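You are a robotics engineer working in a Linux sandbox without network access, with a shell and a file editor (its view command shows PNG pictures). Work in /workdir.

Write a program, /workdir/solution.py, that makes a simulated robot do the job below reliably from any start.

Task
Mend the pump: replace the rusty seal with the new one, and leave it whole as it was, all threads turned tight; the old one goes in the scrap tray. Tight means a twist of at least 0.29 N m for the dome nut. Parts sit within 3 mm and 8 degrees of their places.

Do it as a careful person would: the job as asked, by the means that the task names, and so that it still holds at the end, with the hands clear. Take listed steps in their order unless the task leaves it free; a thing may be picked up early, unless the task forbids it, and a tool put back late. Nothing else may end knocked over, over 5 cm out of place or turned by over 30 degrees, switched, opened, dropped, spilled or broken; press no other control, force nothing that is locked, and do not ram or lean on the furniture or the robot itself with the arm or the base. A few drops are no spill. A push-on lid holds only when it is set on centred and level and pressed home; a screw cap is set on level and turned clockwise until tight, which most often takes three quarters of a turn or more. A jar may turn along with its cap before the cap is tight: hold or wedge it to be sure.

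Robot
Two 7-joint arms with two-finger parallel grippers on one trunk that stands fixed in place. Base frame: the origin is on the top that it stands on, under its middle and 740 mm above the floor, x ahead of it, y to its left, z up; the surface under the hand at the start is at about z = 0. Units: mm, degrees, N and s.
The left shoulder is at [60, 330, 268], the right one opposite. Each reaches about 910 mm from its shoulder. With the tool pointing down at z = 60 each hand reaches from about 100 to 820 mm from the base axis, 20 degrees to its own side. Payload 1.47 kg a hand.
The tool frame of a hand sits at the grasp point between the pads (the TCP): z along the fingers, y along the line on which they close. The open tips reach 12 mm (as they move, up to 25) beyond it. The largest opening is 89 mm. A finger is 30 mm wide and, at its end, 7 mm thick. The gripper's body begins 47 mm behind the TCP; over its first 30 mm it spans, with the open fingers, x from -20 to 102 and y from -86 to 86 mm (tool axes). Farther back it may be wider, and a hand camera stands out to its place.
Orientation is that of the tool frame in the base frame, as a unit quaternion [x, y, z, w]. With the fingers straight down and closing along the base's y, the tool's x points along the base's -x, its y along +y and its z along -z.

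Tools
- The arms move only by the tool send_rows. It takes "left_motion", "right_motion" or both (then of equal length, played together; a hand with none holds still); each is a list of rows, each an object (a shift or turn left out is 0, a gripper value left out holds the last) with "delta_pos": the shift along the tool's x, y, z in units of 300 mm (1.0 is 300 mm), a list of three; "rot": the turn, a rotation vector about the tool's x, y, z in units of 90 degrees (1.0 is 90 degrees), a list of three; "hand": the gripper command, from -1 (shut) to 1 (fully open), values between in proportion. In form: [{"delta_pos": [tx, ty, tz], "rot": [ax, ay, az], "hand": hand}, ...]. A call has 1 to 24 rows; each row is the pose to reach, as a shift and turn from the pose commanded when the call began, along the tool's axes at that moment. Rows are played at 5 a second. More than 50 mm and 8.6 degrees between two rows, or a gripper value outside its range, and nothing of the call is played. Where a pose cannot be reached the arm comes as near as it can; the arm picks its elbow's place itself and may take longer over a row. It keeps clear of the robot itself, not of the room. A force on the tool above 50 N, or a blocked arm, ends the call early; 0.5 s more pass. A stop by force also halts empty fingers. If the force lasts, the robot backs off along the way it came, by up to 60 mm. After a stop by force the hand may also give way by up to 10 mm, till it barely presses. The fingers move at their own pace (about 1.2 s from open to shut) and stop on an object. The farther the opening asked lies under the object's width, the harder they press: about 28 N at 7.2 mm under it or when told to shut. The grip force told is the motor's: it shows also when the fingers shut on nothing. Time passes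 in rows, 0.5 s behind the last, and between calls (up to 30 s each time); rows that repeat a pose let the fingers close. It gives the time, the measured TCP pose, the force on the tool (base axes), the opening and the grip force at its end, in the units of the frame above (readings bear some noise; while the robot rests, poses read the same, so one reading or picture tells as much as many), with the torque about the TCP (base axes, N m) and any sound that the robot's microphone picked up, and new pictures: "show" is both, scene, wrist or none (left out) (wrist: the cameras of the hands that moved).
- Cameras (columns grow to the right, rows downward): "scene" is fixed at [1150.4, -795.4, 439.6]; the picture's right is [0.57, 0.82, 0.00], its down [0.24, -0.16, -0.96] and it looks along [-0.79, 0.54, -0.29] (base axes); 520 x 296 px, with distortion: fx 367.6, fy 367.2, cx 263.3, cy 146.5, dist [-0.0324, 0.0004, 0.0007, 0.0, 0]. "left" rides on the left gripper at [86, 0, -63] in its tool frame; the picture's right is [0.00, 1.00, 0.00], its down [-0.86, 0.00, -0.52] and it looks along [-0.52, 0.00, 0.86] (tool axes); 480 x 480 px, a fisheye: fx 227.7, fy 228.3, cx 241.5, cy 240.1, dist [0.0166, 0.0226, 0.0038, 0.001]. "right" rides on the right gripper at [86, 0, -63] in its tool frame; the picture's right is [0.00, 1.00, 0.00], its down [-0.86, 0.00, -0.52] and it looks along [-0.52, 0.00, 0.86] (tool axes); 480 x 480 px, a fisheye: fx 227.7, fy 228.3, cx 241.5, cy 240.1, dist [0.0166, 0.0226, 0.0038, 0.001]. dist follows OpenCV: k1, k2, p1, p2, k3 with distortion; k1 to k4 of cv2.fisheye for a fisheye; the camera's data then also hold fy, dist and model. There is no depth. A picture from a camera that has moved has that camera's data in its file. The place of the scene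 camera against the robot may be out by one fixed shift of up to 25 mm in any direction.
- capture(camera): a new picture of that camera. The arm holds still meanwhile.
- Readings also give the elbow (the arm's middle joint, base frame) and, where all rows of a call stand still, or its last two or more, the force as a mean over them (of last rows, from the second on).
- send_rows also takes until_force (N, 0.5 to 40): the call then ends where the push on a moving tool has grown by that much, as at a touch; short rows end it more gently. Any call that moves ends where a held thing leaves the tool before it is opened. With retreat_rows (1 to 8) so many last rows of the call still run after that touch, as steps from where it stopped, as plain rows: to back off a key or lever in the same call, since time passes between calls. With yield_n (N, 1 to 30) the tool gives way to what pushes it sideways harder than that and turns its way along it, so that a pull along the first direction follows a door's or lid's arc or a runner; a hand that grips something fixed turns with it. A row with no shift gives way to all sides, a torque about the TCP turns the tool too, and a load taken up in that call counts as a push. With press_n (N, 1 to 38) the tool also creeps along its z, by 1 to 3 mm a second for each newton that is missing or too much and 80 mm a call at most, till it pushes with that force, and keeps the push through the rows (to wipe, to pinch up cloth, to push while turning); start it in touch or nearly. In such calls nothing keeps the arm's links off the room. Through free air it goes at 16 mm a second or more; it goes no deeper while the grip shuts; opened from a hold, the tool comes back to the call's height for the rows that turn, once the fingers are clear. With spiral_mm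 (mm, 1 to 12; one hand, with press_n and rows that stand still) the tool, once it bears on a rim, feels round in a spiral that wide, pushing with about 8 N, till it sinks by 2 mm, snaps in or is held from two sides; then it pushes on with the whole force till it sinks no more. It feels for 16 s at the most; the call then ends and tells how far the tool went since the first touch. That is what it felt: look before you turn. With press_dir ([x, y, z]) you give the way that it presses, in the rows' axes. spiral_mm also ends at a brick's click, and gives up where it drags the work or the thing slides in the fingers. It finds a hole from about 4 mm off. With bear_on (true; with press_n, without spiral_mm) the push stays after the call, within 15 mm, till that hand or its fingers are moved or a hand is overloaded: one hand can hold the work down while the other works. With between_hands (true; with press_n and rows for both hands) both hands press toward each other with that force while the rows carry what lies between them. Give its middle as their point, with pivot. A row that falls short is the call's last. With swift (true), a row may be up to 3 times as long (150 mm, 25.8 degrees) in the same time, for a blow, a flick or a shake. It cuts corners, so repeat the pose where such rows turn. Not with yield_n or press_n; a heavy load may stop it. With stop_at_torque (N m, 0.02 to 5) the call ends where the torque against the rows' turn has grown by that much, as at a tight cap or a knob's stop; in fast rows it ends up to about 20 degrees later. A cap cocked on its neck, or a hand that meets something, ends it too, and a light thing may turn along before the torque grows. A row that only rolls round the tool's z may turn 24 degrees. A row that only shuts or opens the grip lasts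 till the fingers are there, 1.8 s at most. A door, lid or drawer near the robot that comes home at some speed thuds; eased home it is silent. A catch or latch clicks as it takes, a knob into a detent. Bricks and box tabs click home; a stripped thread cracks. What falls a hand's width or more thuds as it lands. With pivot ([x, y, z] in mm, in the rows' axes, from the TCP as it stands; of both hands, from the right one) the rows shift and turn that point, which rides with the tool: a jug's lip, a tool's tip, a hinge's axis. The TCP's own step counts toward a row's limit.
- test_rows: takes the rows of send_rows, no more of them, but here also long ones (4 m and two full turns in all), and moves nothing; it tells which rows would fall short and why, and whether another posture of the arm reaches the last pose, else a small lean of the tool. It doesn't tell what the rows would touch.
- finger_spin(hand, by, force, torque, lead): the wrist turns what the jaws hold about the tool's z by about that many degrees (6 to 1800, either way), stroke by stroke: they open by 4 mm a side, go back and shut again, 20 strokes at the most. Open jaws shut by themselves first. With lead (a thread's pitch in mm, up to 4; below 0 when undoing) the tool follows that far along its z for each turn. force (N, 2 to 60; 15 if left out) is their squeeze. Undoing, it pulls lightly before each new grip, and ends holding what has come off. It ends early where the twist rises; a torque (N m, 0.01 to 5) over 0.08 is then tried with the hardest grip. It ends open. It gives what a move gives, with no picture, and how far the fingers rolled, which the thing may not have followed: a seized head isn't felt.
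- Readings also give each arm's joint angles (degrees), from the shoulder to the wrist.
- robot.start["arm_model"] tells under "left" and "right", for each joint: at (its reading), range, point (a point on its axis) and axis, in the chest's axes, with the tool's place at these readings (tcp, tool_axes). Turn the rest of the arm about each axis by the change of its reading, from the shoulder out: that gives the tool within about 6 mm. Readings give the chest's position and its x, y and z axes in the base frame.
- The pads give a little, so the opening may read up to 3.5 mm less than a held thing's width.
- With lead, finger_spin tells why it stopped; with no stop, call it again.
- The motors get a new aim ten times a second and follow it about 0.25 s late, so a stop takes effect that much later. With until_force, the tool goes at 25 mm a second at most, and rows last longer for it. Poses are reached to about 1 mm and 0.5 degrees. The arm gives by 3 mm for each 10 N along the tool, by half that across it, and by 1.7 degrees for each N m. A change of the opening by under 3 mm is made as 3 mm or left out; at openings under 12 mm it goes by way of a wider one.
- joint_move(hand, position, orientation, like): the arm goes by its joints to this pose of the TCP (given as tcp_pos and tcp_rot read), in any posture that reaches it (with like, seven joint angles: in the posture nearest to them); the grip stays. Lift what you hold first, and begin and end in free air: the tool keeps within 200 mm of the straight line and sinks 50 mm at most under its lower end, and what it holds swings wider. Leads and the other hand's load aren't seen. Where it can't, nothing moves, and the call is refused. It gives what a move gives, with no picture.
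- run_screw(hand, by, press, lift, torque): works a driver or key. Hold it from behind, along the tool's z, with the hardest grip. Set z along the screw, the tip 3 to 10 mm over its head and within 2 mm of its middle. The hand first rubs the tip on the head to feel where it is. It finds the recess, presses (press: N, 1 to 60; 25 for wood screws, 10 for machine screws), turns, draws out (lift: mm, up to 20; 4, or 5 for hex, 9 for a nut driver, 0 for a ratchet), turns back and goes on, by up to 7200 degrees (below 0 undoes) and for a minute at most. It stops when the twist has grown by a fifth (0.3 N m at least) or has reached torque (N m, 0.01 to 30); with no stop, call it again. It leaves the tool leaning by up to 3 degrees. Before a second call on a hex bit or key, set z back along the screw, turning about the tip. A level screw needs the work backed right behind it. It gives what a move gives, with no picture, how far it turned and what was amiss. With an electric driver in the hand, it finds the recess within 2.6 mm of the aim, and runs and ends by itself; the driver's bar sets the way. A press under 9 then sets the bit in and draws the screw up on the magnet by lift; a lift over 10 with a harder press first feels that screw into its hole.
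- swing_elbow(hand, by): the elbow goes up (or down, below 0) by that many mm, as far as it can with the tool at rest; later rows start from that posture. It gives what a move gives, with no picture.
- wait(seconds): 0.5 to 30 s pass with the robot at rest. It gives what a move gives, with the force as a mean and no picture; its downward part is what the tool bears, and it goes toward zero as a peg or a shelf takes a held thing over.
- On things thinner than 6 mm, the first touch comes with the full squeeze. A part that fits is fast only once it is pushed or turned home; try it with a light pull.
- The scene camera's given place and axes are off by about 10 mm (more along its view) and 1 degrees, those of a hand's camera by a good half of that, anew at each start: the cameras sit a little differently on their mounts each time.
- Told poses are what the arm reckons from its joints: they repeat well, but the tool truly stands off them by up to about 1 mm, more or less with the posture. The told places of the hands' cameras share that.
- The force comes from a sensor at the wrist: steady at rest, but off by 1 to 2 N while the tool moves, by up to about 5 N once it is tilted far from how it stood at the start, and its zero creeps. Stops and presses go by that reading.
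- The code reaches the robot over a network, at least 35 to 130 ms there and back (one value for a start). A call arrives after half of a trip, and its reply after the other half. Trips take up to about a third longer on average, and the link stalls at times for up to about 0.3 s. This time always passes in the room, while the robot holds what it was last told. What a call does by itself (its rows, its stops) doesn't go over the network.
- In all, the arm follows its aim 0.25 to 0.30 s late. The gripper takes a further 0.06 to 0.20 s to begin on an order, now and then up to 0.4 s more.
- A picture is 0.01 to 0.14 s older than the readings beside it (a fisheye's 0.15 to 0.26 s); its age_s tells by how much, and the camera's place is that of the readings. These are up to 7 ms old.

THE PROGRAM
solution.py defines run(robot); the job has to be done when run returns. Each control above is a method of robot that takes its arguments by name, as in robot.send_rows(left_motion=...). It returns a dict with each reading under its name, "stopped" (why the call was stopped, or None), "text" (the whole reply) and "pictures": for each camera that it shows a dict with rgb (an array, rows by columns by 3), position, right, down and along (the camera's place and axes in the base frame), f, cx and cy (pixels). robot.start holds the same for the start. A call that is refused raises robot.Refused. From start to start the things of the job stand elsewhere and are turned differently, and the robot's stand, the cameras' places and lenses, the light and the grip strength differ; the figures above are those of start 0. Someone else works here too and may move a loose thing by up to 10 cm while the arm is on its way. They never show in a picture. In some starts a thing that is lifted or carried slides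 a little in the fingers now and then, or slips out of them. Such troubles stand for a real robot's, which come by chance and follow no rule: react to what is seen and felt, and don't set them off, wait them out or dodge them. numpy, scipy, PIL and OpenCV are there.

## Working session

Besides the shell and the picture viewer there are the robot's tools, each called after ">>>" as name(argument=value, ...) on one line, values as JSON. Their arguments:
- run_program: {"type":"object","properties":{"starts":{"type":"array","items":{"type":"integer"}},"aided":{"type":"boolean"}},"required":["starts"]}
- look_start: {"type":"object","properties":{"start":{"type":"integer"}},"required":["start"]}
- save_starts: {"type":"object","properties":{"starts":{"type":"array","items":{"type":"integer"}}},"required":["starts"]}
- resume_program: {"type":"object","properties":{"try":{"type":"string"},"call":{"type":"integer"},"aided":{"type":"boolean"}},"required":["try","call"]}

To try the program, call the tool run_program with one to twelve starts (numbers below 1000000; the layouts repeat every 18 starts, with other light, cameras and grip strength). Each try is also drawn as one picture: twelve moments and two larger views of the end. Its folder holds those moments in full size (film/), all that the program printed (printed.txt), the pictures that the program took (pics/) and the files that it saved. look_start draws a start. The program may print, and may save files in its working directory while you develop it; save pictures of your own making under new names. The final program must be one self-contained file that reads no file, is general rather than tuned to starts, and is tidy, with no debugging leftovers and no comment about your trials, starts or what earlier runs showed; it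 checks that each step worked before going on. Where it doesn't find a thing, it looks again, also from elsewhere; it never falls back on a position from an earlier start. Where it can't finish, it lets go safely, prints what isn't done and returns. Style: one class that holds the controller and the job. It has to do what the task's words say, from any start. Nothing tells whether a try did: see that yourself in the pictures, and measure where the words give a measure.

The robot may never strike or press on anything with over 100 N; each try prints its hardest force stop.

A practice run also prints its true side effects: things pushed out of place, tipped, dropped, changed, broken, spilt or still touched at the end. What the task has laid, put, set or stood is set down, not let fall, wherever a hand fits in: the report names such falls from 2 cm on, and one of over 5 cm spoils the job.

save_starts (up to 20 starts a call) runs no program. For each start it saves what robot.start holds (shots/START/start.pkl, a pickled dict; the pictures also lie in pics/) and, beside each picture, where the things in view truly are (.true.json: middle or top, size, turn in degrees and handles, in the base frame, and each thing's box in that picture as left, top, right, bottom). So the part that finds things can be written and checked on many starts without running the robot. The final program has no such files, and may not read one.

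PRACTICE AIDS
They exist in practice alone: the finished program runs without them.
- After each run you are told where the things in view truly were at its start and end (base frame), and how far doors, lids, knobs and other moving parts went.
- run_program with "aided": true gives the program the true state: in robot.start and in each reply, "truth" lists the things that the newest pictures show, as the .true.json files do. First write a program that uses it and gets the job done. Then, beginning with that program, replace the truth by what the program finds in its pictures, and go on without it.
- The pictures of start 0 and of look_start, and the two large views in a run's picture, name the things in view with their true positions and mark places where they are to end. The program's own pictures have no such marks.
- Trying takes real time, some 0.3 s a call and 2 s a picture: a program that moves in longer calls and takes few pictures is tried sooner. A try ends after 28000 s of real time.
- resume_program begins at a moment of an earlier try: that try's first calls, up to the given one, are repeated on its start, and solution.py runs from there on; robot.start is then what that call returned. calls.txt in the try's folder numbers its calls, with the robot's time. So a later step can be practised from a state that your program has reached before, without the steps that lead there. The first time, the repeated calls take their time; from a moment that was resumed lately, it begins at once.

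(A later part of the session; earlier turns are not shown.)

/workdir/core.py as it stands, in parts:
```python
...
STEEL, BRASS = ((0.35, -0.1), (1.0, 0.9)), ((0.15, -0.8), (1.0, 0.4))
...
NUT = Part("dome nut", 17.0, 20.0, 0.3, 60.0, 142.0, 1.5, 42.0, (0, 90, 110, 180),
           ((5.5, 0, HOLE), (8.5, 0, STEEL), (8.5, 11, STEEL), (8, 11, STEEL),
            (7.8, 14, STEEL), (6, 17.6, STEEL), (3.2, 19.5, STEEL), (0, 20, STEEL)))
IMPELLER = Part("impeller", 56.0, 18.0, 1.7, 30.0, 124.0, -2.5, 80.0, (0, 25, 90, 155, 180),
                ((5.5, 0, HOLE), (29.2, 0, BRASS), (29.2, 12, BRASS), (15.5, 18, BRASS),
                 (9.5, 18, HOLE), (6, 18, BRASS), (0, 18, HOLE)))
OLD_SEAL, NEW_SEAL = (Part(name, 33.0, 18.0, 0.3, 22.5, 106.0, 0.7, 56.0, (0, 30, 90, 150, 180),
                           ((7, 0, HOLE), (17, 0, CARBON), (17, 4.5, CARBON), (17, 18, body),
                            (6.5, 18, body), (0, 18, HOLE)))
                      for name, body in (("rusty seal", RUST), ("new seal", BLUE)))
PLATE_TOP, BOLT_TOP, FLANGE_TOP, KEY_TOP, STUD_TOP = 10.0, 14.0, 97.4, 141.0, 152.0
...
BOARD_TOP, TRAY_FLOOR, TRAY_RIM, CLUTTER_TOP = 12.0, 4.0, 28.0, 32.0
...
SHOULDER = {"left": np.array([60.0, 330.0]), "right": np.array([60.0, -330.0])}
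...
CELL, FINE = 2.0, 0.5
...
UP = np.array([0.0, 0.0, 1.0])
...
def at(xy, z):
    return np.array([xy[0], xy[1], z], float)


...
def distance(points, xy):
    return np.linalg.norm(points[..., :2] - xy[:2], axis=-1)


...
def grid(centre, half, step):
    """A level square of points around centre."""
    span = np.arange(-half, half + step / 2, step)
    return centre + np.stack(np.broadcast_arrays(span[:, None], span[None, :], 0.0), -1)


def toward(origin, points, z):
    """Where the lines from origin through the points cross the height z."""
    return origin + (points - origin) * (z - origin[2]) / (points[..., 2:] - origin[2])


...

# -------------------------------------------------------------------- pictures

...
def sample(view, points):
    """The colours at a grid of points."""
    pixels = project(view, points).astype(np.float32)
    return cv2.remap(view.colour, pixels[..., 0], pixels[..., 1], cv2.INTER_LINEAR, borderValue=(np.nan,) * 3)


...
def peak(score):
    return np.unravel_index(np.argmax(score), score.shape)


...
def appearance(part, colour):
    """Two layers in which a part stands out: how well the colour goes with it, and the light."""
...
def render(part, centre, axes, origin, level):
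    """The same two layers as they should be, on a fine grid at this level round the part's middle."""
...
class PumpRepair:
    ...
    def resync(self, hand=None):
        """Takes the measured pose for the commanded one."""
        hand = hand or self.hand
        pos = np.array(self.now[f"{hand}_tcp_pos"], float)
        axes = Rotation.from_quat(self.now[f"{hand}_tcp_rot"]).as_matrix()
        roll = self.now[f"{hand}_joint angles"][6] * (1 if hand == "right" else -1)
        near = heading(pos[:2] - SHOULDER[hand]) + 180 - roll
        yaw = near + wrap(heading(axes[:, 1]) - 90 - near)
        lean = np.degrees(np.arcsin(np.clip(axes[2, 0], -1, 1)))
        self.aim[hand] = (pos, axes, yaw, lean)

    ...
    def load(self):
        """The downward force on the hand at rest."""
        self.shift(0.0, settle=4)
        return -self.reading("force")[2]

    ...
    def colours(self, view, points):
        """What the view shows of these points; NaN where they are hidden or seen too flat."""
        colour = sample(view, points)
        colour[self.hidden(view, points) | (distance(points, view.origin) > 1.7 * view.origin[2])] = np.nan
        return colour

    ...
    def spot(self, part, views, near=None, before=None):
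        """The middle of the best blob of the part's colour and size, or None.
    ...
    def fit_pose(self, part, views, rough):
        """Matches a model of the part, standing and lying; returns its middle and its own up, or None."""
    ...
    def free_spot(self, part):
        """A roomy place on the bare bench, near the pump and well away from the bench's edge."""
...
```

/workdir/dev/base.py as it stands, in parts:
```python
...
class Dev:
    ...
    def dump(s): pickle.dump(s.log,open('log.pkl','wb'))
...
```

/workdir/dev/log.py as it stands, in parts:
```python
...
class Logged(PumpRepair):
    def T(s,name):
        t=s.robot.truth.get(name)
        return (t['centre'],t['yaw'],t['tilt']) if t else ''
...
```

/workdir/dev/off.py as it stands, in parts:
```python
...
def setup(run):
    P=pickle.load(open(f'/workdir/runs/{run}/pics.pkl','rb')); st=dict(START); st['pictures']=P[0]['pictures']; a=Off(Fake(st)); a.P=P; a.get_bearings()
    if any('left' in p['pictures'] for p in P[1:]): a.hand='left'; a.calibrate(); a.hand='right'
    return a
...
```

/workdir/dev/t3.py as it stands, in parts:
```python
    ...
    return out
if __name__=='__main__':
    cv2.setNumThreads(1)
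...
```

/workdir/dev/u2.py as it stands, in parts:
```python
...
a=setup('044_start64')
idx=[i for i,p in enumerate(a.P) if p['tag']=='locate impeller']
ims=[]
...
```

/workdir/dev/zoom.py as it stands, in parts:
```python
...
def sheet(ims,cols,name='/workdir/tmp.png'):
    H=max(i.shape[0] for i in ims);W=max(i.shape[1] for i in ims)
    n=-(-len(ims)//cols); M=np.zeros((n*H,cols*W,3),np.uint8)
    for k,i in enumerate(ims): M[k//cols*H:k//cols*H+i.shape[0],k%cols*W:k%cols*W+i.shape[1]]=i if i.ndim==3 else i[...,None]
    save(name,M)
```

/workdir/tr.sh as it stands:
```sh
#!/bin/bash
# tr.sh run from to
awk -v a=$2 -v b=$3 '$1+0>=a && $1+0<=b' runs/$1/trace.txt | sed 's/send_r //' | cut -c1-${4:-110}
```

View /workdir/tmp.png

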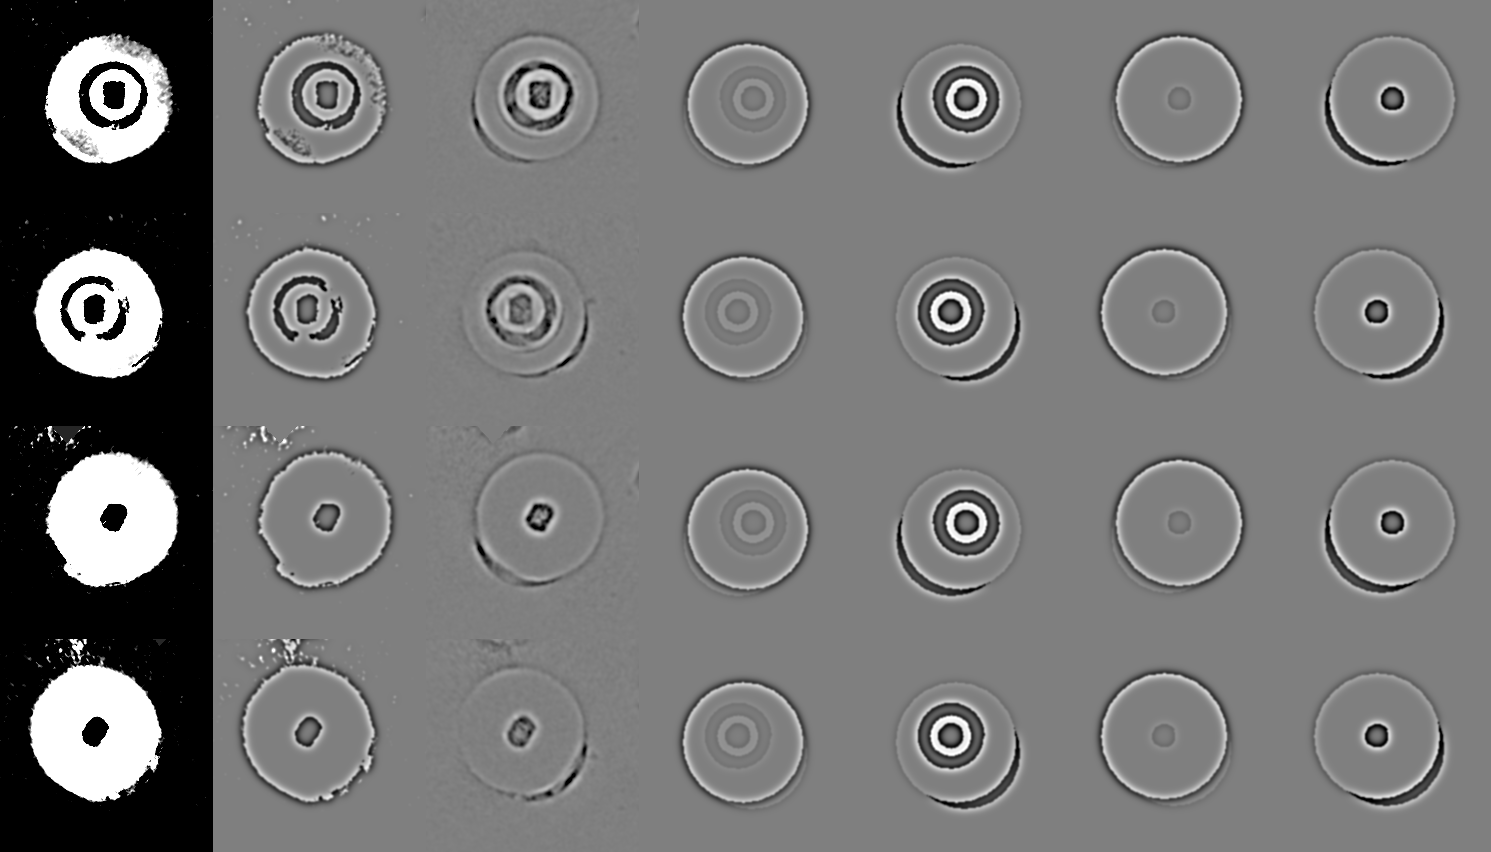

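```bash
cd /workdir && nproc && cat > dev/impdata.py <<'E'
from dev.off import *
import os,glob
from multiprocessing import Pool
def one(r):
    f=f'/workdir/dev/imp_{r}.pkl'
    if os.path.exists(f): return pickle.load(open(f,'rb'))
    out=[]
    try:
        a=setup(r); P=a.P; i=7
        while i<len(P)-1 and len(out)<14:
            p,q=P[i],P[i+1]; h=list(p['pictures'])[0]
            if p['tag']=='locate impeller' and q['tag']==p['tag'] and p['now'][h+'_tcp_pos'][2]<215:
                t,u=T(p).get('impeller'),T(q).get('impeller'); V=a.V([i,i+1]); xy=np.array(p['now'][h+'_tcp_pos'][:2])
                if not p['truth']:
                    rough=a.spot(IMPELLER,V,near=xy)
                    fit=rough is not None and a.fit_pose(IMPELLER,V,rough)
                    t=u=dict(centre=list(fit[0]),tilt=round(np.degrees(np.arccos(fit[1][2]))),yaw=0,guess=1) if fit else None
                if t and u and t['centre']==u['centre'] and np.linalg.norm(xy-t['centre'][:2])<32: out.append((r,i,a,V,t))
                i+=2
            else: i+=1
        a.P=a.first_survey=a.robot=a.now=None
    except Exception as e: print(r,repr(e)); out=[]
    pickle.dump(out,open(f,'wb')); return out
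def data():
    runs=[d.split('/')[-2] for k in('032','042','044') for d in sorted(glob.glob(f'/workdir/runs/{k}_*/pics.pkl'))]
    with Pool(4) as p: D=sum(p.map(one,runs,1),[])
    import dev.cache as c
    return c.data('impeller')+D
if __name__=='__main__':
    for r,i,a,V,t in data(): print(r,i,np.round(t['centre']),t['tilt'],t.get('guess',''))
E
OMP_NUM_THREADS=1 timeout 560 python -m dev.impdata
```

```text
2Traceback (most recent call last):
  File "<frozen runpy>", line 203, in _run_module_as_main
  File "<frozen runpy>", line 88, in _run_code
  File "/workdir/dev/impdata.py", line 30, in <module>
    for r,i,a,V,t in data(): print(r,i,np.round(t['centre']),t['tilt'],t.get('guess',''))
                     ~~~~^^
  File "/workdir/dev/impdata.py", line 28, in data
    return c.data('impeller')+D
           ~~~~~~^^^^^^^^^^^^
  File "/workdir/dev/cache.py", line 16, in data
    def data(n): return [d[1:] for r in R for d in get(r) if d[0]==n]
                                                   ~~~^^^
  File "/workdir/dev/cache.py", line 14, in get
    return pickle.load(open(f,'rb'))
           ~~~~~~~~~~~^^^^^^^^^^^^^^
TypeError: Part.__new__() missing 1 required positional argument: 'outline'
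```

```bash
cd /workdir && rm dev/cache_*.pkl && OMP_NUM_THREADS=1 timeout 560 python -m dev.impdata
```

```text
018_start0 19 [ 735. -471.    9.] 0 
018_start2 25 [243.  15.   9.] 0 
018_start7 15 [ 736. -522.    9.] 0 
029_start4 7 [ 697. -446.    9.] 0 
029_start4 9 [ 699. -441.   29.] 90 
029_start4 25 [ 699. -443.   29.] 90 
029_start4 27 [ 689. -431.    9.] 0 
029_start4 29 [ 689. -431.    9.] 0 
029_start4 17 [ 690 -433    9] 180 
026_start4 15 [ 697. -446.    9.] 0 
026_start13 15 [ 565. -589.    9.] 0 
026_start5 19 [371. -37.   9.] 0 
026_start10 19 [ 560. -657.    9.] 0 
026_start14 19 [ 589. -657.    9.] 0 
032_start19 13 [ 369. -454.    9.] 0 1
032_start21 15 [184.  55.   9.] 0 1
032_start24 15 [ 662. -401.    9.] 0 1
032_start26 15 [ 509. -645.    9.] 0 1
032_start27 15 [ 575. -659.    9.] 0 1
032_start29 33 [338.   7.   7.] 0 1
032_start29 35 [336.   5.   7.] 0 1
032_start30 25 [328. -58.   7.] 0 1
032_start33 7 [301.  39.   9.] 0 1
032_start33 17 [300.  39.   9.] 0 1
032_start34 15 [406. -39.   7.] 0 1
032_start34 17 [413. -38.   7.] 0 1
032_start34 19 [415. -37.   7.] 0 1
032_start35 15 [400. -32.   9.] 0 1
042_start36 39 [340.   1.   9.] 0 1
042_start37 21 [ 368. -457.    9.] 0 1
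042_start38 27 [ 377. -450.    9.] 0 1
042_start38 29 [ 378. -451.    9.] 0 1
042_start40 15 [ 672. -500.    9.] 0 1
042_start41 27 [369. -36.   9.] 0 1
042_start43 9 [ 381. -115.    9.] 0 1
042_start43 11 [374. -37.   9.] 0 1
042_start43 21 [374. -37.   9.] 0 1
042_start44 15 [ 508. -645.    9.] 0 1
042_start45 45 [ 563. -645.    9.] 0 1
042_start46 9 [ 459. -348.    7.] 0 1
042_start46 11 [ 533. -657.    9.] 0 1
042_start46 25 [ 533. -657.    9.] 0 1
042_start48 32 [248.  26.   9.] 0 1
042_start49 33 [ 683. -487.    9.] 0 1
042_start50 19 [221.  13.   9.] 0 1
044_start39 17 [182.  57.   9.] 0 
044_start56 27 [ 382. -451.    9.] 0 
044_start56 29 [ 382. -451.    9.] 0 
044_start59 25 [370. -34.   9.] 0 
044_start59 27 [370. -34.   9.] 0 
044_start64 19 [319. -37.   9.] 0 
044_start64 21 [316. -39.  29.] 90 
044_start64 23 [304. -37.   9.] 180 
044_start64 25 [319. -40.  29.] 90 
044_start64 27 [310. -39.   9.] 0 
044_start64 29 [319. -39.  29.] 90 
044_start64 31 [306. -38.   9.] 180 
044_start64 33 [318. -40.  29.] 90 
044_start64 35 [314. -37.   9.] 0 
044_start64 37 [319. -39.  29.] 90 
044_start64 39 [314. -39.   9.] 180 
044_start64 41 [318. -37.  29.] 90 
044_start64 43 [310. -36.   9.] 0 
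044_start64 45 [319. -40.  29.] 90 
```

```bash
cd /workdir && cat > dev/u3.py <<'E'
from dev.impdata import *
D=[d for d in data() if d[4]['tilt'] in(0,180)]
def prep(d):
    r,i,a,V,t=d; c=np.array(t['centre'],float); c[2]=9; pl=grid(c,70,FINE)
    return c,pl,[appearance(IMPELLER,a.colours(v,pl)) for v in V]
Pp=[prep(d) for d in D]
def score(part,d,pp,tilt):
    c,plane,seen=pp; V=d[3]; axes=Rotation.from_euler('ZY',[0,tilt],degrees=True).as_matrix()
    around=grid(at(c,0),4,FINE); places=np.array([around+(9+rise)*UP for rise in(-2,0,2,4)]); s=0
    for view,layers in zip(V,seen):
        model=render(part,c,axes,view.origin,c[2])
        match=sum(cv2.filter2D(layers[...,k],-1,model[...,k]/np.linalg.norm(model[...,k])) for k in(0,1))
        cells=np.rint((toward(view.origin,places,c[2])-plane[0,0])/FINE).astype(int); s=s+match[cells[...,0],cells[...,1]]/2
    return s.max(),places[peak(s)]
def ev(top,tint,inner=15.5,R=29.2,hub=9.5,verbose=False):
    H=((tint,-0.9),(tint,-0.9))
    part=IMPELLER._replace(outline=((5.5,0,H),(R,0,BRASS),(R,top,BRASS),(inner,18,BRASS),(hub,18,H),(6,18,BRASS),(0,18,H)))
    M=[];S=[];Z=[]
    for d,pp in zip(D,Pp):
        t=d[4]['tilt']; g,p=score(part,d,pp,t); b,_=score(part,d,pp,180-t); M.append(g-b); S.append(g); Z.append(p[2])
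        if verbose: print(d[0],d[1],t,'%.1f %.1f'%(g,b),p)
    M=np.array(M); up=np.array([d[4]['tilt']==0 for d in D])
    print(top,tint,inner,R,hub,'score %.1f'%np.mean(S),'z %.1f'%np.mean(Z),'upright margin',np.sort(M[up])[:5],'%.1f'%np.median(M[up]),'flipped',np.sort(M[~up]),flush=True)
if __name__=='__main__':
    for top in(12,14,15,16):
        for tint in(0.8,0.4,0.1): ev(top,tint)
    for d in D:
        r,i,a,V,t=d; pts=grid(at(t['centre'],17),28,1.0); rad=distance(pts,np.array(t['centre'][:2],float))
        print(r[4:],t['tilt'],np.array([np.nanmedian(g[(rad>10.5)&(rad<14.5)])-np.nanmedian(g[(rad>18)&(rad<25)]) for g in[sample(v,pts)[...,1] for v in V]]),end='; ')
E
timeout 570 python -m dev.u3
```

```text
12 0.8 15.5 29.2 9.5 score 15.6 z 8.8 upright margin [-2.2 -1.7 -1.2 -0.9  2.5] 7.4 flipped [5.7 6.  6.2 6.7]
12 0.4 15.5 29.2 9.5 score 16.0 z 8.4 upright margin [0.3 0.7 1.1 1.3 2.8] 7.9 flipped [5.8 5.9 5.9 6.4]
12 0.1 15.5 29.2 9.5 score 15.8 z 8.1 upright margin [1.2 1.7 2.1 2.2 2.2] 7.3 flipped [5.6 5.8 6.1 6.3]
14 0.8 15.5 29.2 9.5 score 17.4 z 7.6 upright margin [1.6 2.6 2.6 2.7 4.9] 10.0 flipped [3.7 5.7 6.2 6.3]
14 0.4 15.5 29.2 9.5 score 18.0 z 7.5 upright margin [3.4 4.4 4.4 4.5 4.7] 10.3 flipped [4.2 5.3 5.9 5.9]
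14 0.1 15.5 29.2 9.5 score 17.8 z 7.5 upright margin [3.8 4.1 4.2 4.9 4.9] 9.5 flipped [4.6 5.2 5.7 5.7]
15 0.8 15.5 29.2 9.5 score 17.0 z 7.5 upright margin [3.1 3.6 3.8 4.4 4.8] 9.6 flipped [2.5 5.1 5.7 6.1]
15 0.4 15.5 29.2 9.5 score 17.7 z 7.5 upright margin [4.6 4.6 5.  5.2 5.2] 9.9 flipped [3.1 4.7 5.4 5.7]
15 0.1 15.5 29.2 9.5 score 17.6 z 7.5 upright margin [4.2 4.5 4.7 4.9 4.9] 9.6 flipped [3.5 4.7 5.3 5.5]
16 0.8 15.5 29.2 9.5 score 15.5 z 7.4 upright margin [3.4 4.  4.1 4.4 4.5] 7.7 flipped [1.4 4.3 4.7 4.7]
16 0.4 15.5 29.2 9.5 score 16.4 z 7.4 upright margin [3.4 3.9 4.3 4.4 4.5] 8.5 flipped [2.  4.  4.5 4.7]
16 0.1 15.5 29.2 9.5 score 16.5 z 7.4 upright margin [3.1 3.5 4.1 4.1 4.3] 8.6 flipped [2.5 3.9 4.5 4.7]
start0 0 [-1.1 -1.4]; start2 0 [-2.5 -1.9]; start7 0 [-1.  -1.2]; start4 0 [-0.9 -1.3]; start4 0 [-0.9 -1.2]; start4 0 [-1.1 -1.1]; start4 180 [0. 0.]; start4 0 [-1.  -1.3]; start13 0 [-1.9 -2.1]; start5 0 [-2. -1.]; start10 0 [-1.1 -1.5]; start14 0 [-1.9 -1.8]; start19 0 [-0.6 -1.7]; start21 0 [-2.  -1.9]; start24 0 [-2.3 -2.2]; start26 0 [-1.6 -1.5]; start27 0 [-1.7 -1.4]; start29 0 [-2.4 -1.8]; start29 0 [-2.5 -1.6]; start30 0 [-1.7 -1.2]; start33 0 [-2.2 -1.8]; start33 0 [-2.5 -1.9]; start34 0 [-2.  -1.5]; start34 0 [-2.  -1.3]; start34 0 [-1.8 -1.2]; start35 0 [-2.2 -1.6]; start36 0 [-2.4 -1.6]; start37 0 [-0.6 -1.6]; start38 0 [-0.7 -2. ]; start38 0 [-0.8 -1.9]; start40 0 [-1.  -1.3]; start41 0 [-1.9 -1.3]; start43 0 [-1.  -0.9]; start43 0 [-1.8 -1.3]; start43 0 [-2.  -1.3]; start44 0 [-1.6 -1.4]; start45 0 [-1.6 -1.5]; start46 0 [-0.6 -1.5]; start46 0 [-1.7 -1.4]; start46 0 [-1.7 -1.6]; start48 0 [-2.3 -1.9]; start49 0 [-1.  -1.2]; start50 0 [-2.1 -1.9]; start39 0 [-1.9 -1.7]; start56 0 [-0.4 -1.2]; start56 0 [-0.4 -1.4]; start59 0 [-2.  -1.5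]; start59 0 [-2.2 -1.4]; start64 0 [-1.7 -1. ]; start64 180 [-0.  0.]; start64 0 [-1.9 -1. ]; start64 180 [-0.1  0. ]; start64 0 [-1.7 -1. ]; start64 180 [-0.  0.]; start64 0 [-2.2 -1.2]; 
```

```bash
cd /workdir && cat runs/043_start39/pics/124_right.json; python - <<'E'
import json,glob,cv2,numpy as np
from dev.zoom import sheet
ims=[]
for f in sorted(glob.glob('runs/043_start39/pics/*.json'))[9:]:
    j=json.load(open(f)); 
    print(f.split('/')[-1][:-5],np.round(j['position']).astype(int).tolist(),end='; ')
for n in ('104','121','124','128','156','160'):
    ims.append(cv2.imread(f'runs/043_start39/pics/{n}_right.png')[...,::-1])
sheet(ims,3)
E
```

```text
{"position": [593.1, -378.2, 198.3], "right": [-0.8811, -0.473, 0.0074], "down": [-0.4021, 0.7571, 0.5149], "along": [-0.2491, 0.4507, -0.8573], "f": 227.7, "cx": 241.5, "cy": 240.1, "fy": 228.3, "dist": [0.0166, 0.0226, 0.0038, 0.001], "model": "fisheye", "age_s": 0.205}104_right [315, -203, 292]; 108_right [432, -174, 343]; 111_right [463, -293, 292]; 114_right [345, -322, 343]; 118_right [484, -100, 392]; 121_right [622, -495, 391]; 124_right [593, -378, 198]; 128_right [628, -262, 199]; 156_right [563, -386, 199]; 160_right [636, -288, 200]; 165_right [315, -204, 292]; 170_right [433, -174, 342]; 174_right [463, -292, 292]; 178_right [345, -322, 342]; 183_right [484, -101, 393]; 186_right [623, -495, 393]; 189_right [565, -387, 199]; 192_right [637, -289, 199]; 222_right [315, -203, 292]; 225_right [433, -174, 343]; 229_right [463, -293, 292]; 232_right [345, -322, 342]; 236_right [484, -101, 392]; 239_right [625, -494, 392]; 244_left [413, -165, 293]; 247_left [471, -271, 344]; 251_left [368, -331, 293]; 254_left [305, -226, 343]; 258_left [279, -250, 263]; 262_left [351, -348, 263]; 290_right [316, -204,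 293]; 293_right [433, -173, 342]; 297_right [463, -292, 293]; 300_right [345, -321, 342]; 303_right [484, -101, 392]; 306_right [625, -494, 391]; 309_right [572, -755, 145]; 312_right [549, -634, 142]; 326_right [315, -203, 292]; 329_right [432, -174, 343]; 332_right [463, -292, 292]; 336_right [344, -322, 343]; 340_right [483, -101, 393]; 343_right [624, -494, 392]; 348_left [239, -206, 264]; 351_left [268, -324, 263]; 358_right [10, 180, 144]; 362_right [-111, 151, 142]; 378_right [316, -204, 292]; 381_right [432, -174, 343]; 384_right [463, -292, 292]; 387_right [344, -321, 342]; 391_right [484, -101, 393]; 394_right [624, -494, 390]; 398_right [508, -745, 144]; 401_right [475, -627, 142]; 405_right [9, 181, 139]; 409_right [-113, 152, 143]; 425_right [315, -202, 292]; 428_right [432, -174, 343]; 431_right [463, -292, 292]; 434_right [344, -321, 342]; 438_right [484, -102, 394]; 442_right [625, -493, 391]; 447_left [241, -206, 261]; 450_left [268, -324, 263]; 456_right [8, 178, 139]; 461_right [-110, 153, 142]; 477_right [315, -203, 292]; 480_right [434, -174, 341]; 483_right [463, -292, 292]; 487_right [344, -321, 342]; 491_right [484, -101, 393]; 494_right [622, -495, 392]; 499_left [240, -206, 263]; 502_left [268, -325, 263]; 532_right [316, -204, 293]; 535_right [432, -173, 342]; 538_right [463, -292, 292]; 541_right [344, -322, 342]; 545_right [484, -100, 393]; 548_right [625, -494, 390]; 552_right [8, 176, 142]; 556_right [-111, 150, 142]; 560_right [8, 178, 143]; 564_right [-111, 153, 141]; 582_right [315, -202, 292]; 585_right [433, -174, 342]; 588_right [462, -292, 292]; 591_right [344, -322, 342]; 595_right [484, -100, 392]; 598_right [624, -494, 392]; 602_right [8, 182, 142]; 607_right [-113, 150, 143]; 611_right [6, 179, 142]; 615_right [-113, 152, 142];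 630_right [315, -204, 293]; 634_right [432, -173, 342]; 638_right [463, -292, 292]; 643_right [344, -322, 343]; 647_right [485, -101, 392]; 651_right [625, -493, 392]; 656_right [41, 194, 156]; 660_right [21, 199, 155]; 664_right [21, 199, 155]; 668_right [20, 200, 154]; 685_right [315, -203, 292]; 689_right [433, -174, 343]; 693_right [464, -292, 292]; 697_right [344, -322, 343]; 701_right [484, -101, 392]; 705_right [623, -494, 392]; 711_left [276, -224, 265]; 715_left [334, -330, 263]; 744_right [315, -204, 292]; 748_right [433, -174, 342]; 752_right [464, -292, 292]; 756_right [344, -321, 342]; 760_right [484, -100, 394]; 764_right [622, -495, 390]; 771_left [276, -222, 265]; 774_left [331, -331, 263]; 
```

View /workdir/tmp.png

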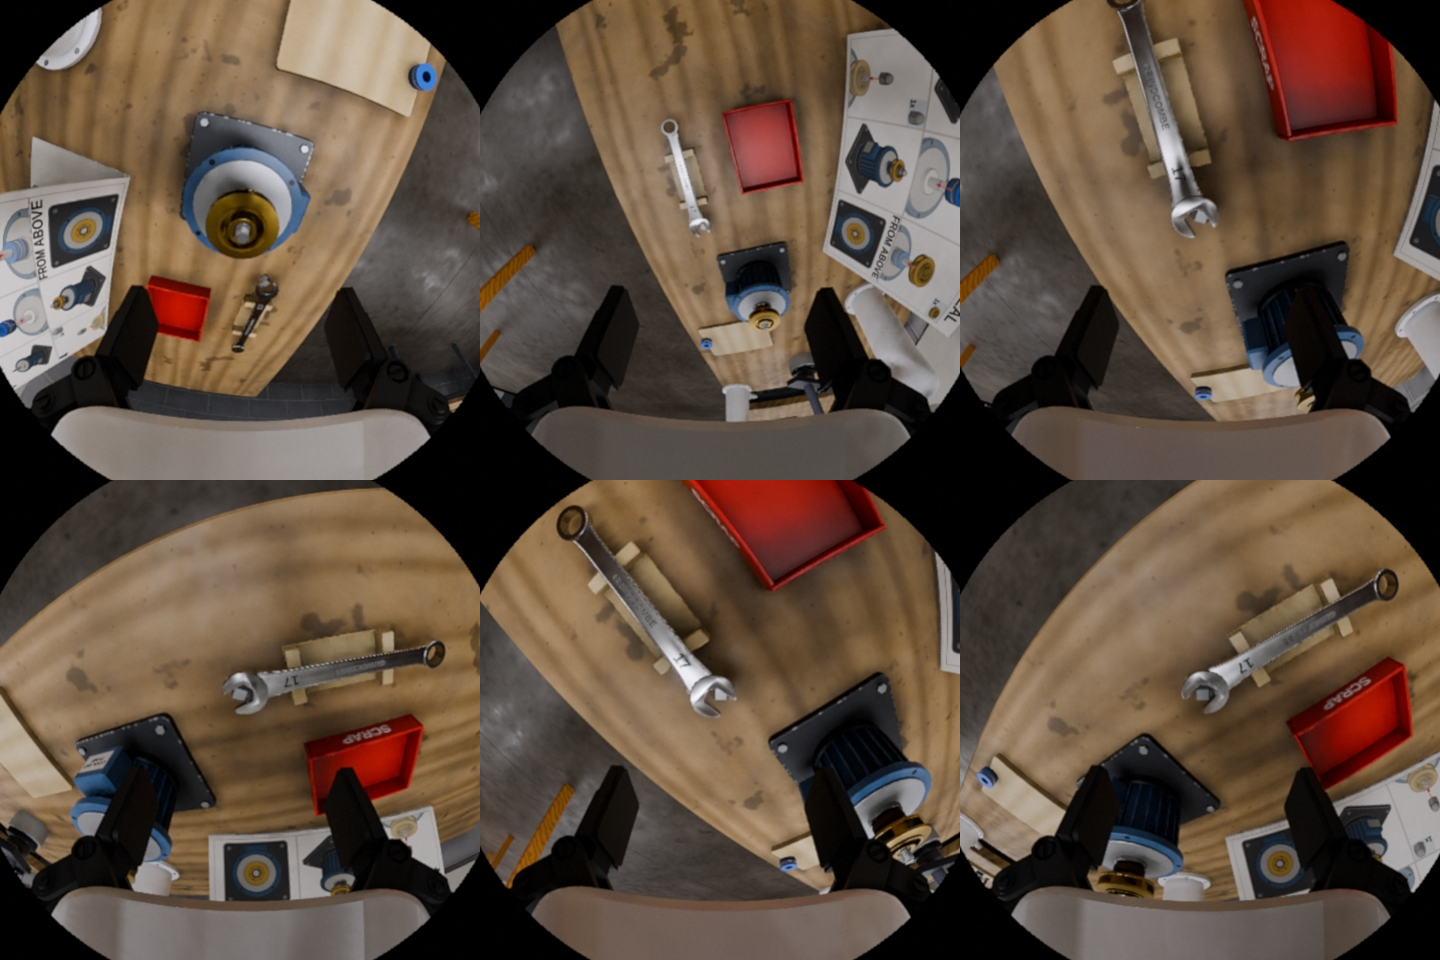

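```bash
cd /workdir && ./tr.sh 044_start64 1600 1635 190 | grep -v captur; echo; ./tr.sh 044_start39 590 608 120 | grep -v captur; echo;  ./tr.sh 044_start39 815 840 220 | grep -v captur; ./tr.sh 044_start39 912 925 220 | grep -v captur
```

```text
1600 3467.3 r [311.9, -40.0, 25.8] y169 F [1.4, -2.2, 1.9] Tz -0.07 w 79.5 e-56/533 J36/17/4 l-25 
1601 3468.4 r [311.1, -38.9, 27.0] y169 F [1.4, -2.0, 1.7] Tz -0.07 w 79.5 e-54/532 J36/17/4 l-25 
1602 3470.1 r [310.9, -39.0, 26.9] y169 F [1.3, -2.2, 1.5] Tz -0.07 w 79.5 e-56/533 J36/17/4 l-25 
1603 3472.3 r [311.0, -39.0, 27.0] y169 F [1.3, -2.2, 1.9] Tz -0.07 w 57.8 e-56/533 J36/17/4 l-25 
1604 3473.6 r [311.7, -39.1, 41.6] y169 F [1.2, -2.2, 0.0] Tz -0.07 w 57.8 e-67/538 J36/15/4 l-25 
1605 3475.2 r [311.8, -38.9, 42.0] y169 F [1.1, -2.1, 0.1] Tz -0.07 w 57.8 e-67/538 J36/15/4 l-25 
1606 3478.1 r [340.5, -44.1, 105.6] y169 F [1.0, -2.1, 0.2] Tz -0.07 w 57.8 e-90/547 J34/10/2 l-25 
1607 3479.5 r [340.7, -44.0, 114.9] y169 F [1.1, -2.1, -0.8] Tz 0.05 w 57.8 e-153/563 J39/-3/6 l0 
1608 3484.0 r [314.1, -56.3, 119.5] y258 F [1.2, -1.9, -0.7] Tz 0.05 w 57.8 e-182/566 J44/-8/3 l-0 
1609 3486.5 r [314.6, -56.5, 119.3] y258 F [5.0, -2.2, 0.9] Tz 0.76 w 57.8 e-235/540 J91/-27/-64 l62 
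1610 3489.1 r [313.8, -56.7, 51.3] y258 F [5.3, -2.4, 1.2] Tz 0.8 w 57.8 e-90/541 J102/18/-72 l62 
1611 3491.3 r [313.9, -55.7, 28.3] y258 F [5.4, -2.2, 1.1] Tz 0.81 w 57.8 e-52/516 J94/28/-62 l62 U
1612 3492.5 r [314.3, -56.3, 27.8] y258 F [5.1, -2.0, 2.9] Tz 0.79 w 57.8 e-51/516 J93/28/-62 l62 U
1613 3493.3 r [314.1, -56.5, 28.2] y258 F [5.3, -2.1, 1.3] Tz 0.8 w 57.8 e-53/517 J94/27/-62 l62 
1614 3494.8 r [314.1, -56.4, 28.3] y258 F [5.2, -2.2, 2.8] Tz 0.79 w 71.9 e-53/517 J94/27/-62 l62 
1615 3496.5 r [313.7, -56.8, 63.0] y258 F [5.3, -2.1, 2.6] Tz 0.79 w 71.9 e-115/554 J106/11/-78 l62 
1616 3498.1 r [314.1, -56.6, 134.0] y258 F [5.3, -2.1, 2.7] Tz 0.79 w 71.9 e-255/527 J90/-33/-61 l62 
1617 3500.6 r [313.9, -56.6, 134.4] y258 F [1.4, -2.0, 0.7] Tz 0.05 w 71.9 e-25/459 J168/-48/-94 l0 
1618 3501.8 swing_ r [314.1, -55.9, 134.6] y259 F [1.1, -2.1, 1.0] Tz 0.04 w 71.9 e-41/499 J172/-36/-106 l0 
1619 3507.2 r [318.0, -38.3, 102.2] y137 F [1.2, -1.6, 1.2] Tz 0.05 w 88.8 e-6/455 J175/-48/-102 l-0 
1620 3508.5 r [318.3, -38.1, 100.5] y133 F [1.1, -2.0, 0.9] Tz 0.05 w 88.8 e-5/452 J175/-49/-102 l-0 
1621 3509.6 r [318.3, -38.1, 100.6] y133 F [1.2, -1.9, 0.9] Tz 0.05 w 88.8 e-5/453 J175/-49/-102 l-0 
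1623 3510.6 swing_ r [318.3, -38.1, 100.6] y133 F [1.1, -1.9, 0.9] Tz 0.05 w 88.8 e-5/453 J175/-49/-102 l-0 
1624 3513.4 r [319.0, -38.2, 104.6] y178 F [1.0, -1.8, 1.2] Tz 0.04 w 88.8 e4/422 J173/-57/-95 l1 U the right upper arm leant on something, up to 58 N stopped in row 11 (right hand): the arm
1625 3514.5 swing_ r [319.0, -38.6, 104.3] y177 F [1.1, -2.1, 1.1] Tz 0.06 w 88.8 e-7/457 J175/-48/-102 l1  the right upper arm leant on something, up to 48 N
1626 3515.4 r [319.2, -38.4, 102.0] y177 F [1.4, -2.4, 1.1] Tz 0.04 w 88.8 e-6/454 J175/-48/-102 l0 
1627 3516.4 swing_ r [319.2, -38.5, 102.1] y177 F [1.4, -2.2, 1.1] Tz 0.06 w 88.8 e-6/454 J175/-48/-102 l0 
1628 3519.0 r [389.1, -247.0, 199.9] y144 F [1.2, -2.0, 1.1] Tz 0.05 w 16.8 e-172/497 J125/-40/-83 l-0 
1629 3520.1 r [389.3, -247.0, 199.8] y144 F [1.0, -2.1, 1.0] Tz 0.04 w 16.8 e-172/497 J125/-40/-83 l-0 
1630 3521.2 r [389.1, -247.1, 194.5] y144 F [1.2, -2.0, 1.1] Tz 0.06 w 16.8 e-171/496 J125/-40/-84 l-0 
1631 3522.2 r [389.0, -247.9, 194.5] y144 F [1.2, -2.1, 1.1] Tz 0.05 w 16.8 e-172/496 J125/-40/-84 l-0 
1632 3523.3 r [388.2, -247.7, 195.5] y144 F [1.3, -2.0, 0.9] Tz 0.05 w 16.8 e-173/497 J125/-40/-83 l-0 
1633 3524.4 r [388.2, -247.6, 195.5] y144 F [1.4, -2.0, 0.8] Tz 0.05 w 16.8 e-172/498 J125/-39/-83 l1 
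1634 3526.8 r [388.5, -247.3, 159.6] y144 F [1.3, -2.1, 1.1] Tz 0.05 w 16.8 e-165/493 J127/-40/-88 l1 
1635 3527.9 r [388.6, -247.3, 159.9] y144 F [1.3, -2.1, 1.2] Tz 0.05 w 16.8 e-165/493 J127/-40/-88 l1 

591 1165.8 swing_ r [388.9, -248.3, 280.1] y59 F [-0.3, -0.2, -0.2] Tz -0.04 w 88.8 e-282/551 J-152/28/168 l-0 
592 1171.1 r [400.4, -80.0, 329.9] y166 F [-0.2, -0.2, -0.3] Tz -0.02 w 88.8 e-199/563 J-105/14/146 l0 
593 1172.1 r [400.3, -79.9, 329.9] y166 F [-0.2, -0.5, -0.4] Tz -0.02 w 88.8 e-199/563 J-105/14/146 l0 
595 1173.2 swing_ r [400.3, -79.9, 329.9] y166 F [-0.2, -0.3, -0.3] Tz -0.02 w 88.8 e-199/563 J-105/14/146 l0 
596 1176.9 r [580.8, -419.6, 329.2] y120 F [-0.1, -0.1, -0.4] Tz -0.03 w 88.8 e-83/540 J-141/-17/121 l-0 
597 1177.9 r [580.8, -419.1, 329.3] y120 F [-0.2, -0.1, -0.1] Tz -0.03 w 88.8 e-83/540 J-141/-17/121 l-0 
599 1183.5 swing_ r [580.8, -419.1, 329.4] y120 F [-0.2, -0.4, -0.4] Tz -0.03 w 88.8 e-109/546 J-158/-12/144 l-0 
600 1186.9 r [498.3, -704.1, 80.2] y165 F [1.2, -0.2, 2.1] Tz 0.04 w 89.2 e-33/442 J-173/-49/120 l0 
601 1188.0 r [498.3, -703.7, 80.2] y165 F [1.6, 0.0, 2.2] Tz 0.04 w 89.2 e-33/442 J-173/-49/120 l0 
603 1189.1 swing_ r [497.8, -703.9, 79.9] y164 F [0.8, 0.6, 1.4] Tz -0.02 w 88.8 e-39/447 J-175/-47/122 l0 
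604 1193.7 r [498.0, -704.5, 80.2] y254 F [0.3, 0.0, 1.0] Tz -0.05 w 88.8 e-34/442 J-174/-49/120 l0 
605 1194.8 r [498.0, -704.3, 79.9] y254 F [0.3, -0.2, 0.6] Tz -0.04 w 88.8 e-34/442 J-174/-49/120 l0 
607 1200.5 swing_ r [497.8, -704.5, 79.8] y254 F [-0.3, -0.2, -0.4] Tz -0.03 w 88.8 e-40/447 J-175/-47/122 l0 
608 1201.4 r [497.9, -704.3, 79.8] y254 F [-0.2, -0.4, -0.3] Tz -0.03 w 88.8 e-40/447 J-175/-47/122 l0 

816 1640.3 swing_ r [388.7, -248.1, 230.1] y149 F [-0.5, -0.3, -0.4] Tz -0.02 w 88.8 e-276/553 J-149/26/165 l-0 
817 1644.8 r [389.1, -247.9, 280.3] y59 F [-0.5, -0.5, -0.5] Tz -0.03 w 88.8 e-298/545 J-136/30/156 l0 
818 1645.9 r [389.0, -247.9, 280.2] y59 F [-0.6, -0.4, -1.0] Tz -0.04 w 88.8 e-298/545 J-136/30/156 l0 
820 1647.2 swing_ r [389.0, -247.9, 280.0] y59 F [-0.5, -0.4, -0.5] Tz -0.03 w 88.8 e-282/551 J-152/28/168 l0 
821 1652.4 r [400.4, -80.1, 329.9] y166 F [-0.7, -0.3, -0.6] Tz -0.03 w 88.8 e-200/563 J-106/14/146 l0 
822 1653.5 r [400.3, -80.2, 329.9] y166 F [-0.5, -0.3, -0.7] Tz -0.03 w 88.8 e-200/563 J-106/14/146 l0 
824 1654.6 swing_ r [400.3, -80.2, 329.9] y166 F [-0.3, -0.1, -0.5] Tz -0.03 w 88.8 e-200/563 J-106/14/146 l0 
825 1658.2 r [581.0, -419.6, 328.9] y121 F [-0.6, -0.2, -0.5] Tz -0.03 w 88.8 e-81/539 J-140/-18/120 l-0 
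826 1659.3 r [580.9, -419.4, 329.0] y121 F [-0.6, -0.2, -0.3] Tz -0.03 w 88.8 e-81/539 J-140/-18/120 l-0 
828 1664.9 swing_ r [580.9, -419.6, 329.1] y121 F [-0.6, -0.2, -0.6] Tz -0.03 w 88.8 e-103/545 J-154/-13/139 l-0 
829 1670.5 r [200.4, 118.0, 147.1] y208 F [-0.4, -0.1, -0.4] Tz -0.03 w 88.8 e-127/554 J-79/-6/151 l0 
830 1672.7 r [0.6, 117.3, 90.4] y233 F [-0.4, -0.2, -0.6] Tz -0.03 w 88.8 e-147/549 J-59/-9/157 l0  right hand out of reach, approached as far as the arm can: row 8 (row 8: the arm would meet the robot's body; short by 8
831 1673.8 r [1.0, 117.3, 90.6] y233 F [-0.4, 0.0, -0.7] Tz -0.02 w 88.8 e-147/550 J-59/-9/157 l0 
833 1674.9 swing_ r [1.0, 117.3, 90.5] y233 F [-0.4, -0.1, -0.7] Tz -0.03 w 88.8 e-147/550 J-59/-9/157 l0 
834 1677.2 r [-4.3, 115.7, 89.9] y245 F [-0.3, -0.4, -0.5] Tz -0.04 w 88.8 e-140/550 J-72/-9/170 l-0  right hand out of reach, approached as far as the arm can: row 6 (row 6: the arm would meet the robot's body; short by
835 1678.2 r [-4.1, 115.6, 89.8] y245 F [-0.6, -0.2, -0.3] Tz -0.04 w 88.8 e-140/550 J-72/-8/170 l0 
837 1683.9 swing_ r [-4.2, 115.6, 89.8] y245 F [-0.6, -0.1, -0.5] Tz -0.03 w 88.8 e-139/550 J-72/-8/170 l0 
838 1684.8 r [-4.1, 115.6, 89.8] y245 F [-0.5, -0.2, -0.5] Tz -0.03 w 88.8 e-139/550 J-72/-8/170 l0  right hand out of reach, approached as far as the arm can: row 1 (row 1: the arm would meet the robot's body; short by 
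839 1685.8 swing_ r [-4.1, 115.6, 89.8] y245 F [-0.7, -0.3, -0.3] Tz -0.04 w 88.8 e-139/550 J-72/-8/170 l0 
840 1690.8 r [389.7, -247.0, 200.7] y144 F [-0.6, -0.1, -0.3] Tz -0.02 w 0.0 e-308/527 J-113/36/133 l-0 
913 1824.8 swing_ r [400.3, -79.4, 330.5] y166 F [-0.6, -0.4, -0.5] Tz -0.03 w 88.8 e-199/563 J-107/13/148 l0 
914 1828.4 r [581.9, -420.0, 327.4] y121 F [-0.8, -0.1, -0.4] Tz -0.03 w 88.8 e-83/539 J-142/-17/123 l-1 
915 1829.5 r [581.9, -419.5, 327.4] y121 F [-0.6, -0.2, -0.5] Tz -0.03 w 88.8 e-84/540 J-142/-17/123 l-0 
917 1834.0 swing_ r [581.8, -419.5, 327.6] y121 F [-0.3, -0.3, -0.4] Tz -0.03 w 88.8 e-107/545 J-159/-12/144 l-1 
918 1835.7 r [479.1, -439.3, 378.8] y115 F [-0.4, 0.0, -0.5] Tz -0.03 w 88.8 e-214/564 J-151/11/141 l0 
919 1841.2 l [378.4, -59.7, 216.4] y69 F [-0.2, -0.5, 0.0] Tz -0.01 w 88.8 e264/552 J55/7/-5 l-0 
920 1844.1 l [205.9, -275.3, 133.5] y355 F [-0.1, -0.3, -0.1] Tz -0.01 w 88.8 e181/478 J69/35/10 l0  left hand out of reach, approached as far as the arm can: row 11 (row 11: the arm would meet the other arm; short by 16
921 1845.0 l [205.9, -275.1, 131.3] y355 F [0.0, -0.4, -0.2] Tz -0.02 w 88.8 e182/479 J69/35/10 l-0 
922 1850.7 l [414.1, 130.4, 284.8] y121 F [-0.1, -0.3, 0.1] Tz 0.0 w 88.8 e293/564 J48/-14/-17 l-0 
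923 1854.3 l [331.7, 329.3, 381.7] y180 F [0.4, -0.4, 0.0] Tz 0.0 w 88.8 e240/523 J26/-41/-16 l0 
924 1855.3 swing_ r [479.6, -439.4, 379.9] y115 F [-0.6, 0.0, -0.6] Tz -0.03 w 88.8 e-213/564 J-151/10/141 l0 
925 1858.1 r [388.8, -247.7, 199.2] y144 F [-0.6, 0.1, -0.2] Tz -0.03 w 0.0 e-284/550 J-135/27/152 l0 
```

```bash
cd /workdir && cat > dev/u4.py <<'E'
from dev.off import *
import os,glob
from multiprocessing import Pool
def slim(r):
    f=f'/workdir/dev/map_{r}.pkl'
    if not os.path.exists(f):
        a=setup(r); a.P=a.first_survey=a.robot=a.now=None; pickle.dump(a,open(f,'wb'))
    return pickle.load(open(f,'rb'))
RUNS=[d.split('/')[-2] for k in('032','042','044') for d in sorted(glob.glob(f'/workdir/runs/{k}_*/pics.pkl'))]
def draw(a,r,marks=()):
    R=a.relief; im=np.zeros(R.shape+(3,),np.uint8); im[R==0]=(150,120,70); im[R==BOARD_TOP]=(220,220,150); im[R==TRAY_FLOOR]=(200,0,0); im[R==CLUTTER_TOP]=(60,60,60); im[R==PLATE_TOP]=(0,0,90)
    hi=R>CLUTTER_TOP; im[hi]=np.uint8(90+R[hi]/2)[:,None]
    cell=lambda xy:tuple(int(v) for v in((np.array(xy[:2])-a.bench[0,0,:2])/CELL)[::-1])
    for rad in(560,700): cv2.circle(im,cell(SHOULDER['right']),int(rad/CELL),(0,255,255),1)
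    for xy,c in marks: cv2.circle(im,cell(xy),5,c,-1)
    im=np.ascontiguousarray(im[::-1,::-1]); im=cv2.resize(im,(390,390),interpolation=cv2.INTER_AREA); cv2.putText(im,r[4:],(3,14),0,.5,(255,255,0),1); return im
if __name__=='__main__':
    with Pool(2) as p: A=p.map(slim,RUNS,1)
    ims=[];seen=set()
    for r,a in zip(RUNS[::-1],A[::-1]):
        k=int(r[9:])%18
        if k in seen: continue
        seen.add(k); m=[(a.lies_at[NEW_SEAL],(0,0,255))] if NEW_SEAL in a.lies_at else []
        for part,c in((NUT,(255,255,255)),(IMPELLER,(255,255,0))):
            xy=a.free_spot(part); a.lies_at[part]=xy; m.append((xy,c))
        ims.append(draw(a,r,m))
    sheet(ims[:16],4)
E
OMP_NUM_THREADS=1 timeout 570 python -m dev.u4
```

```text
(no output)
```

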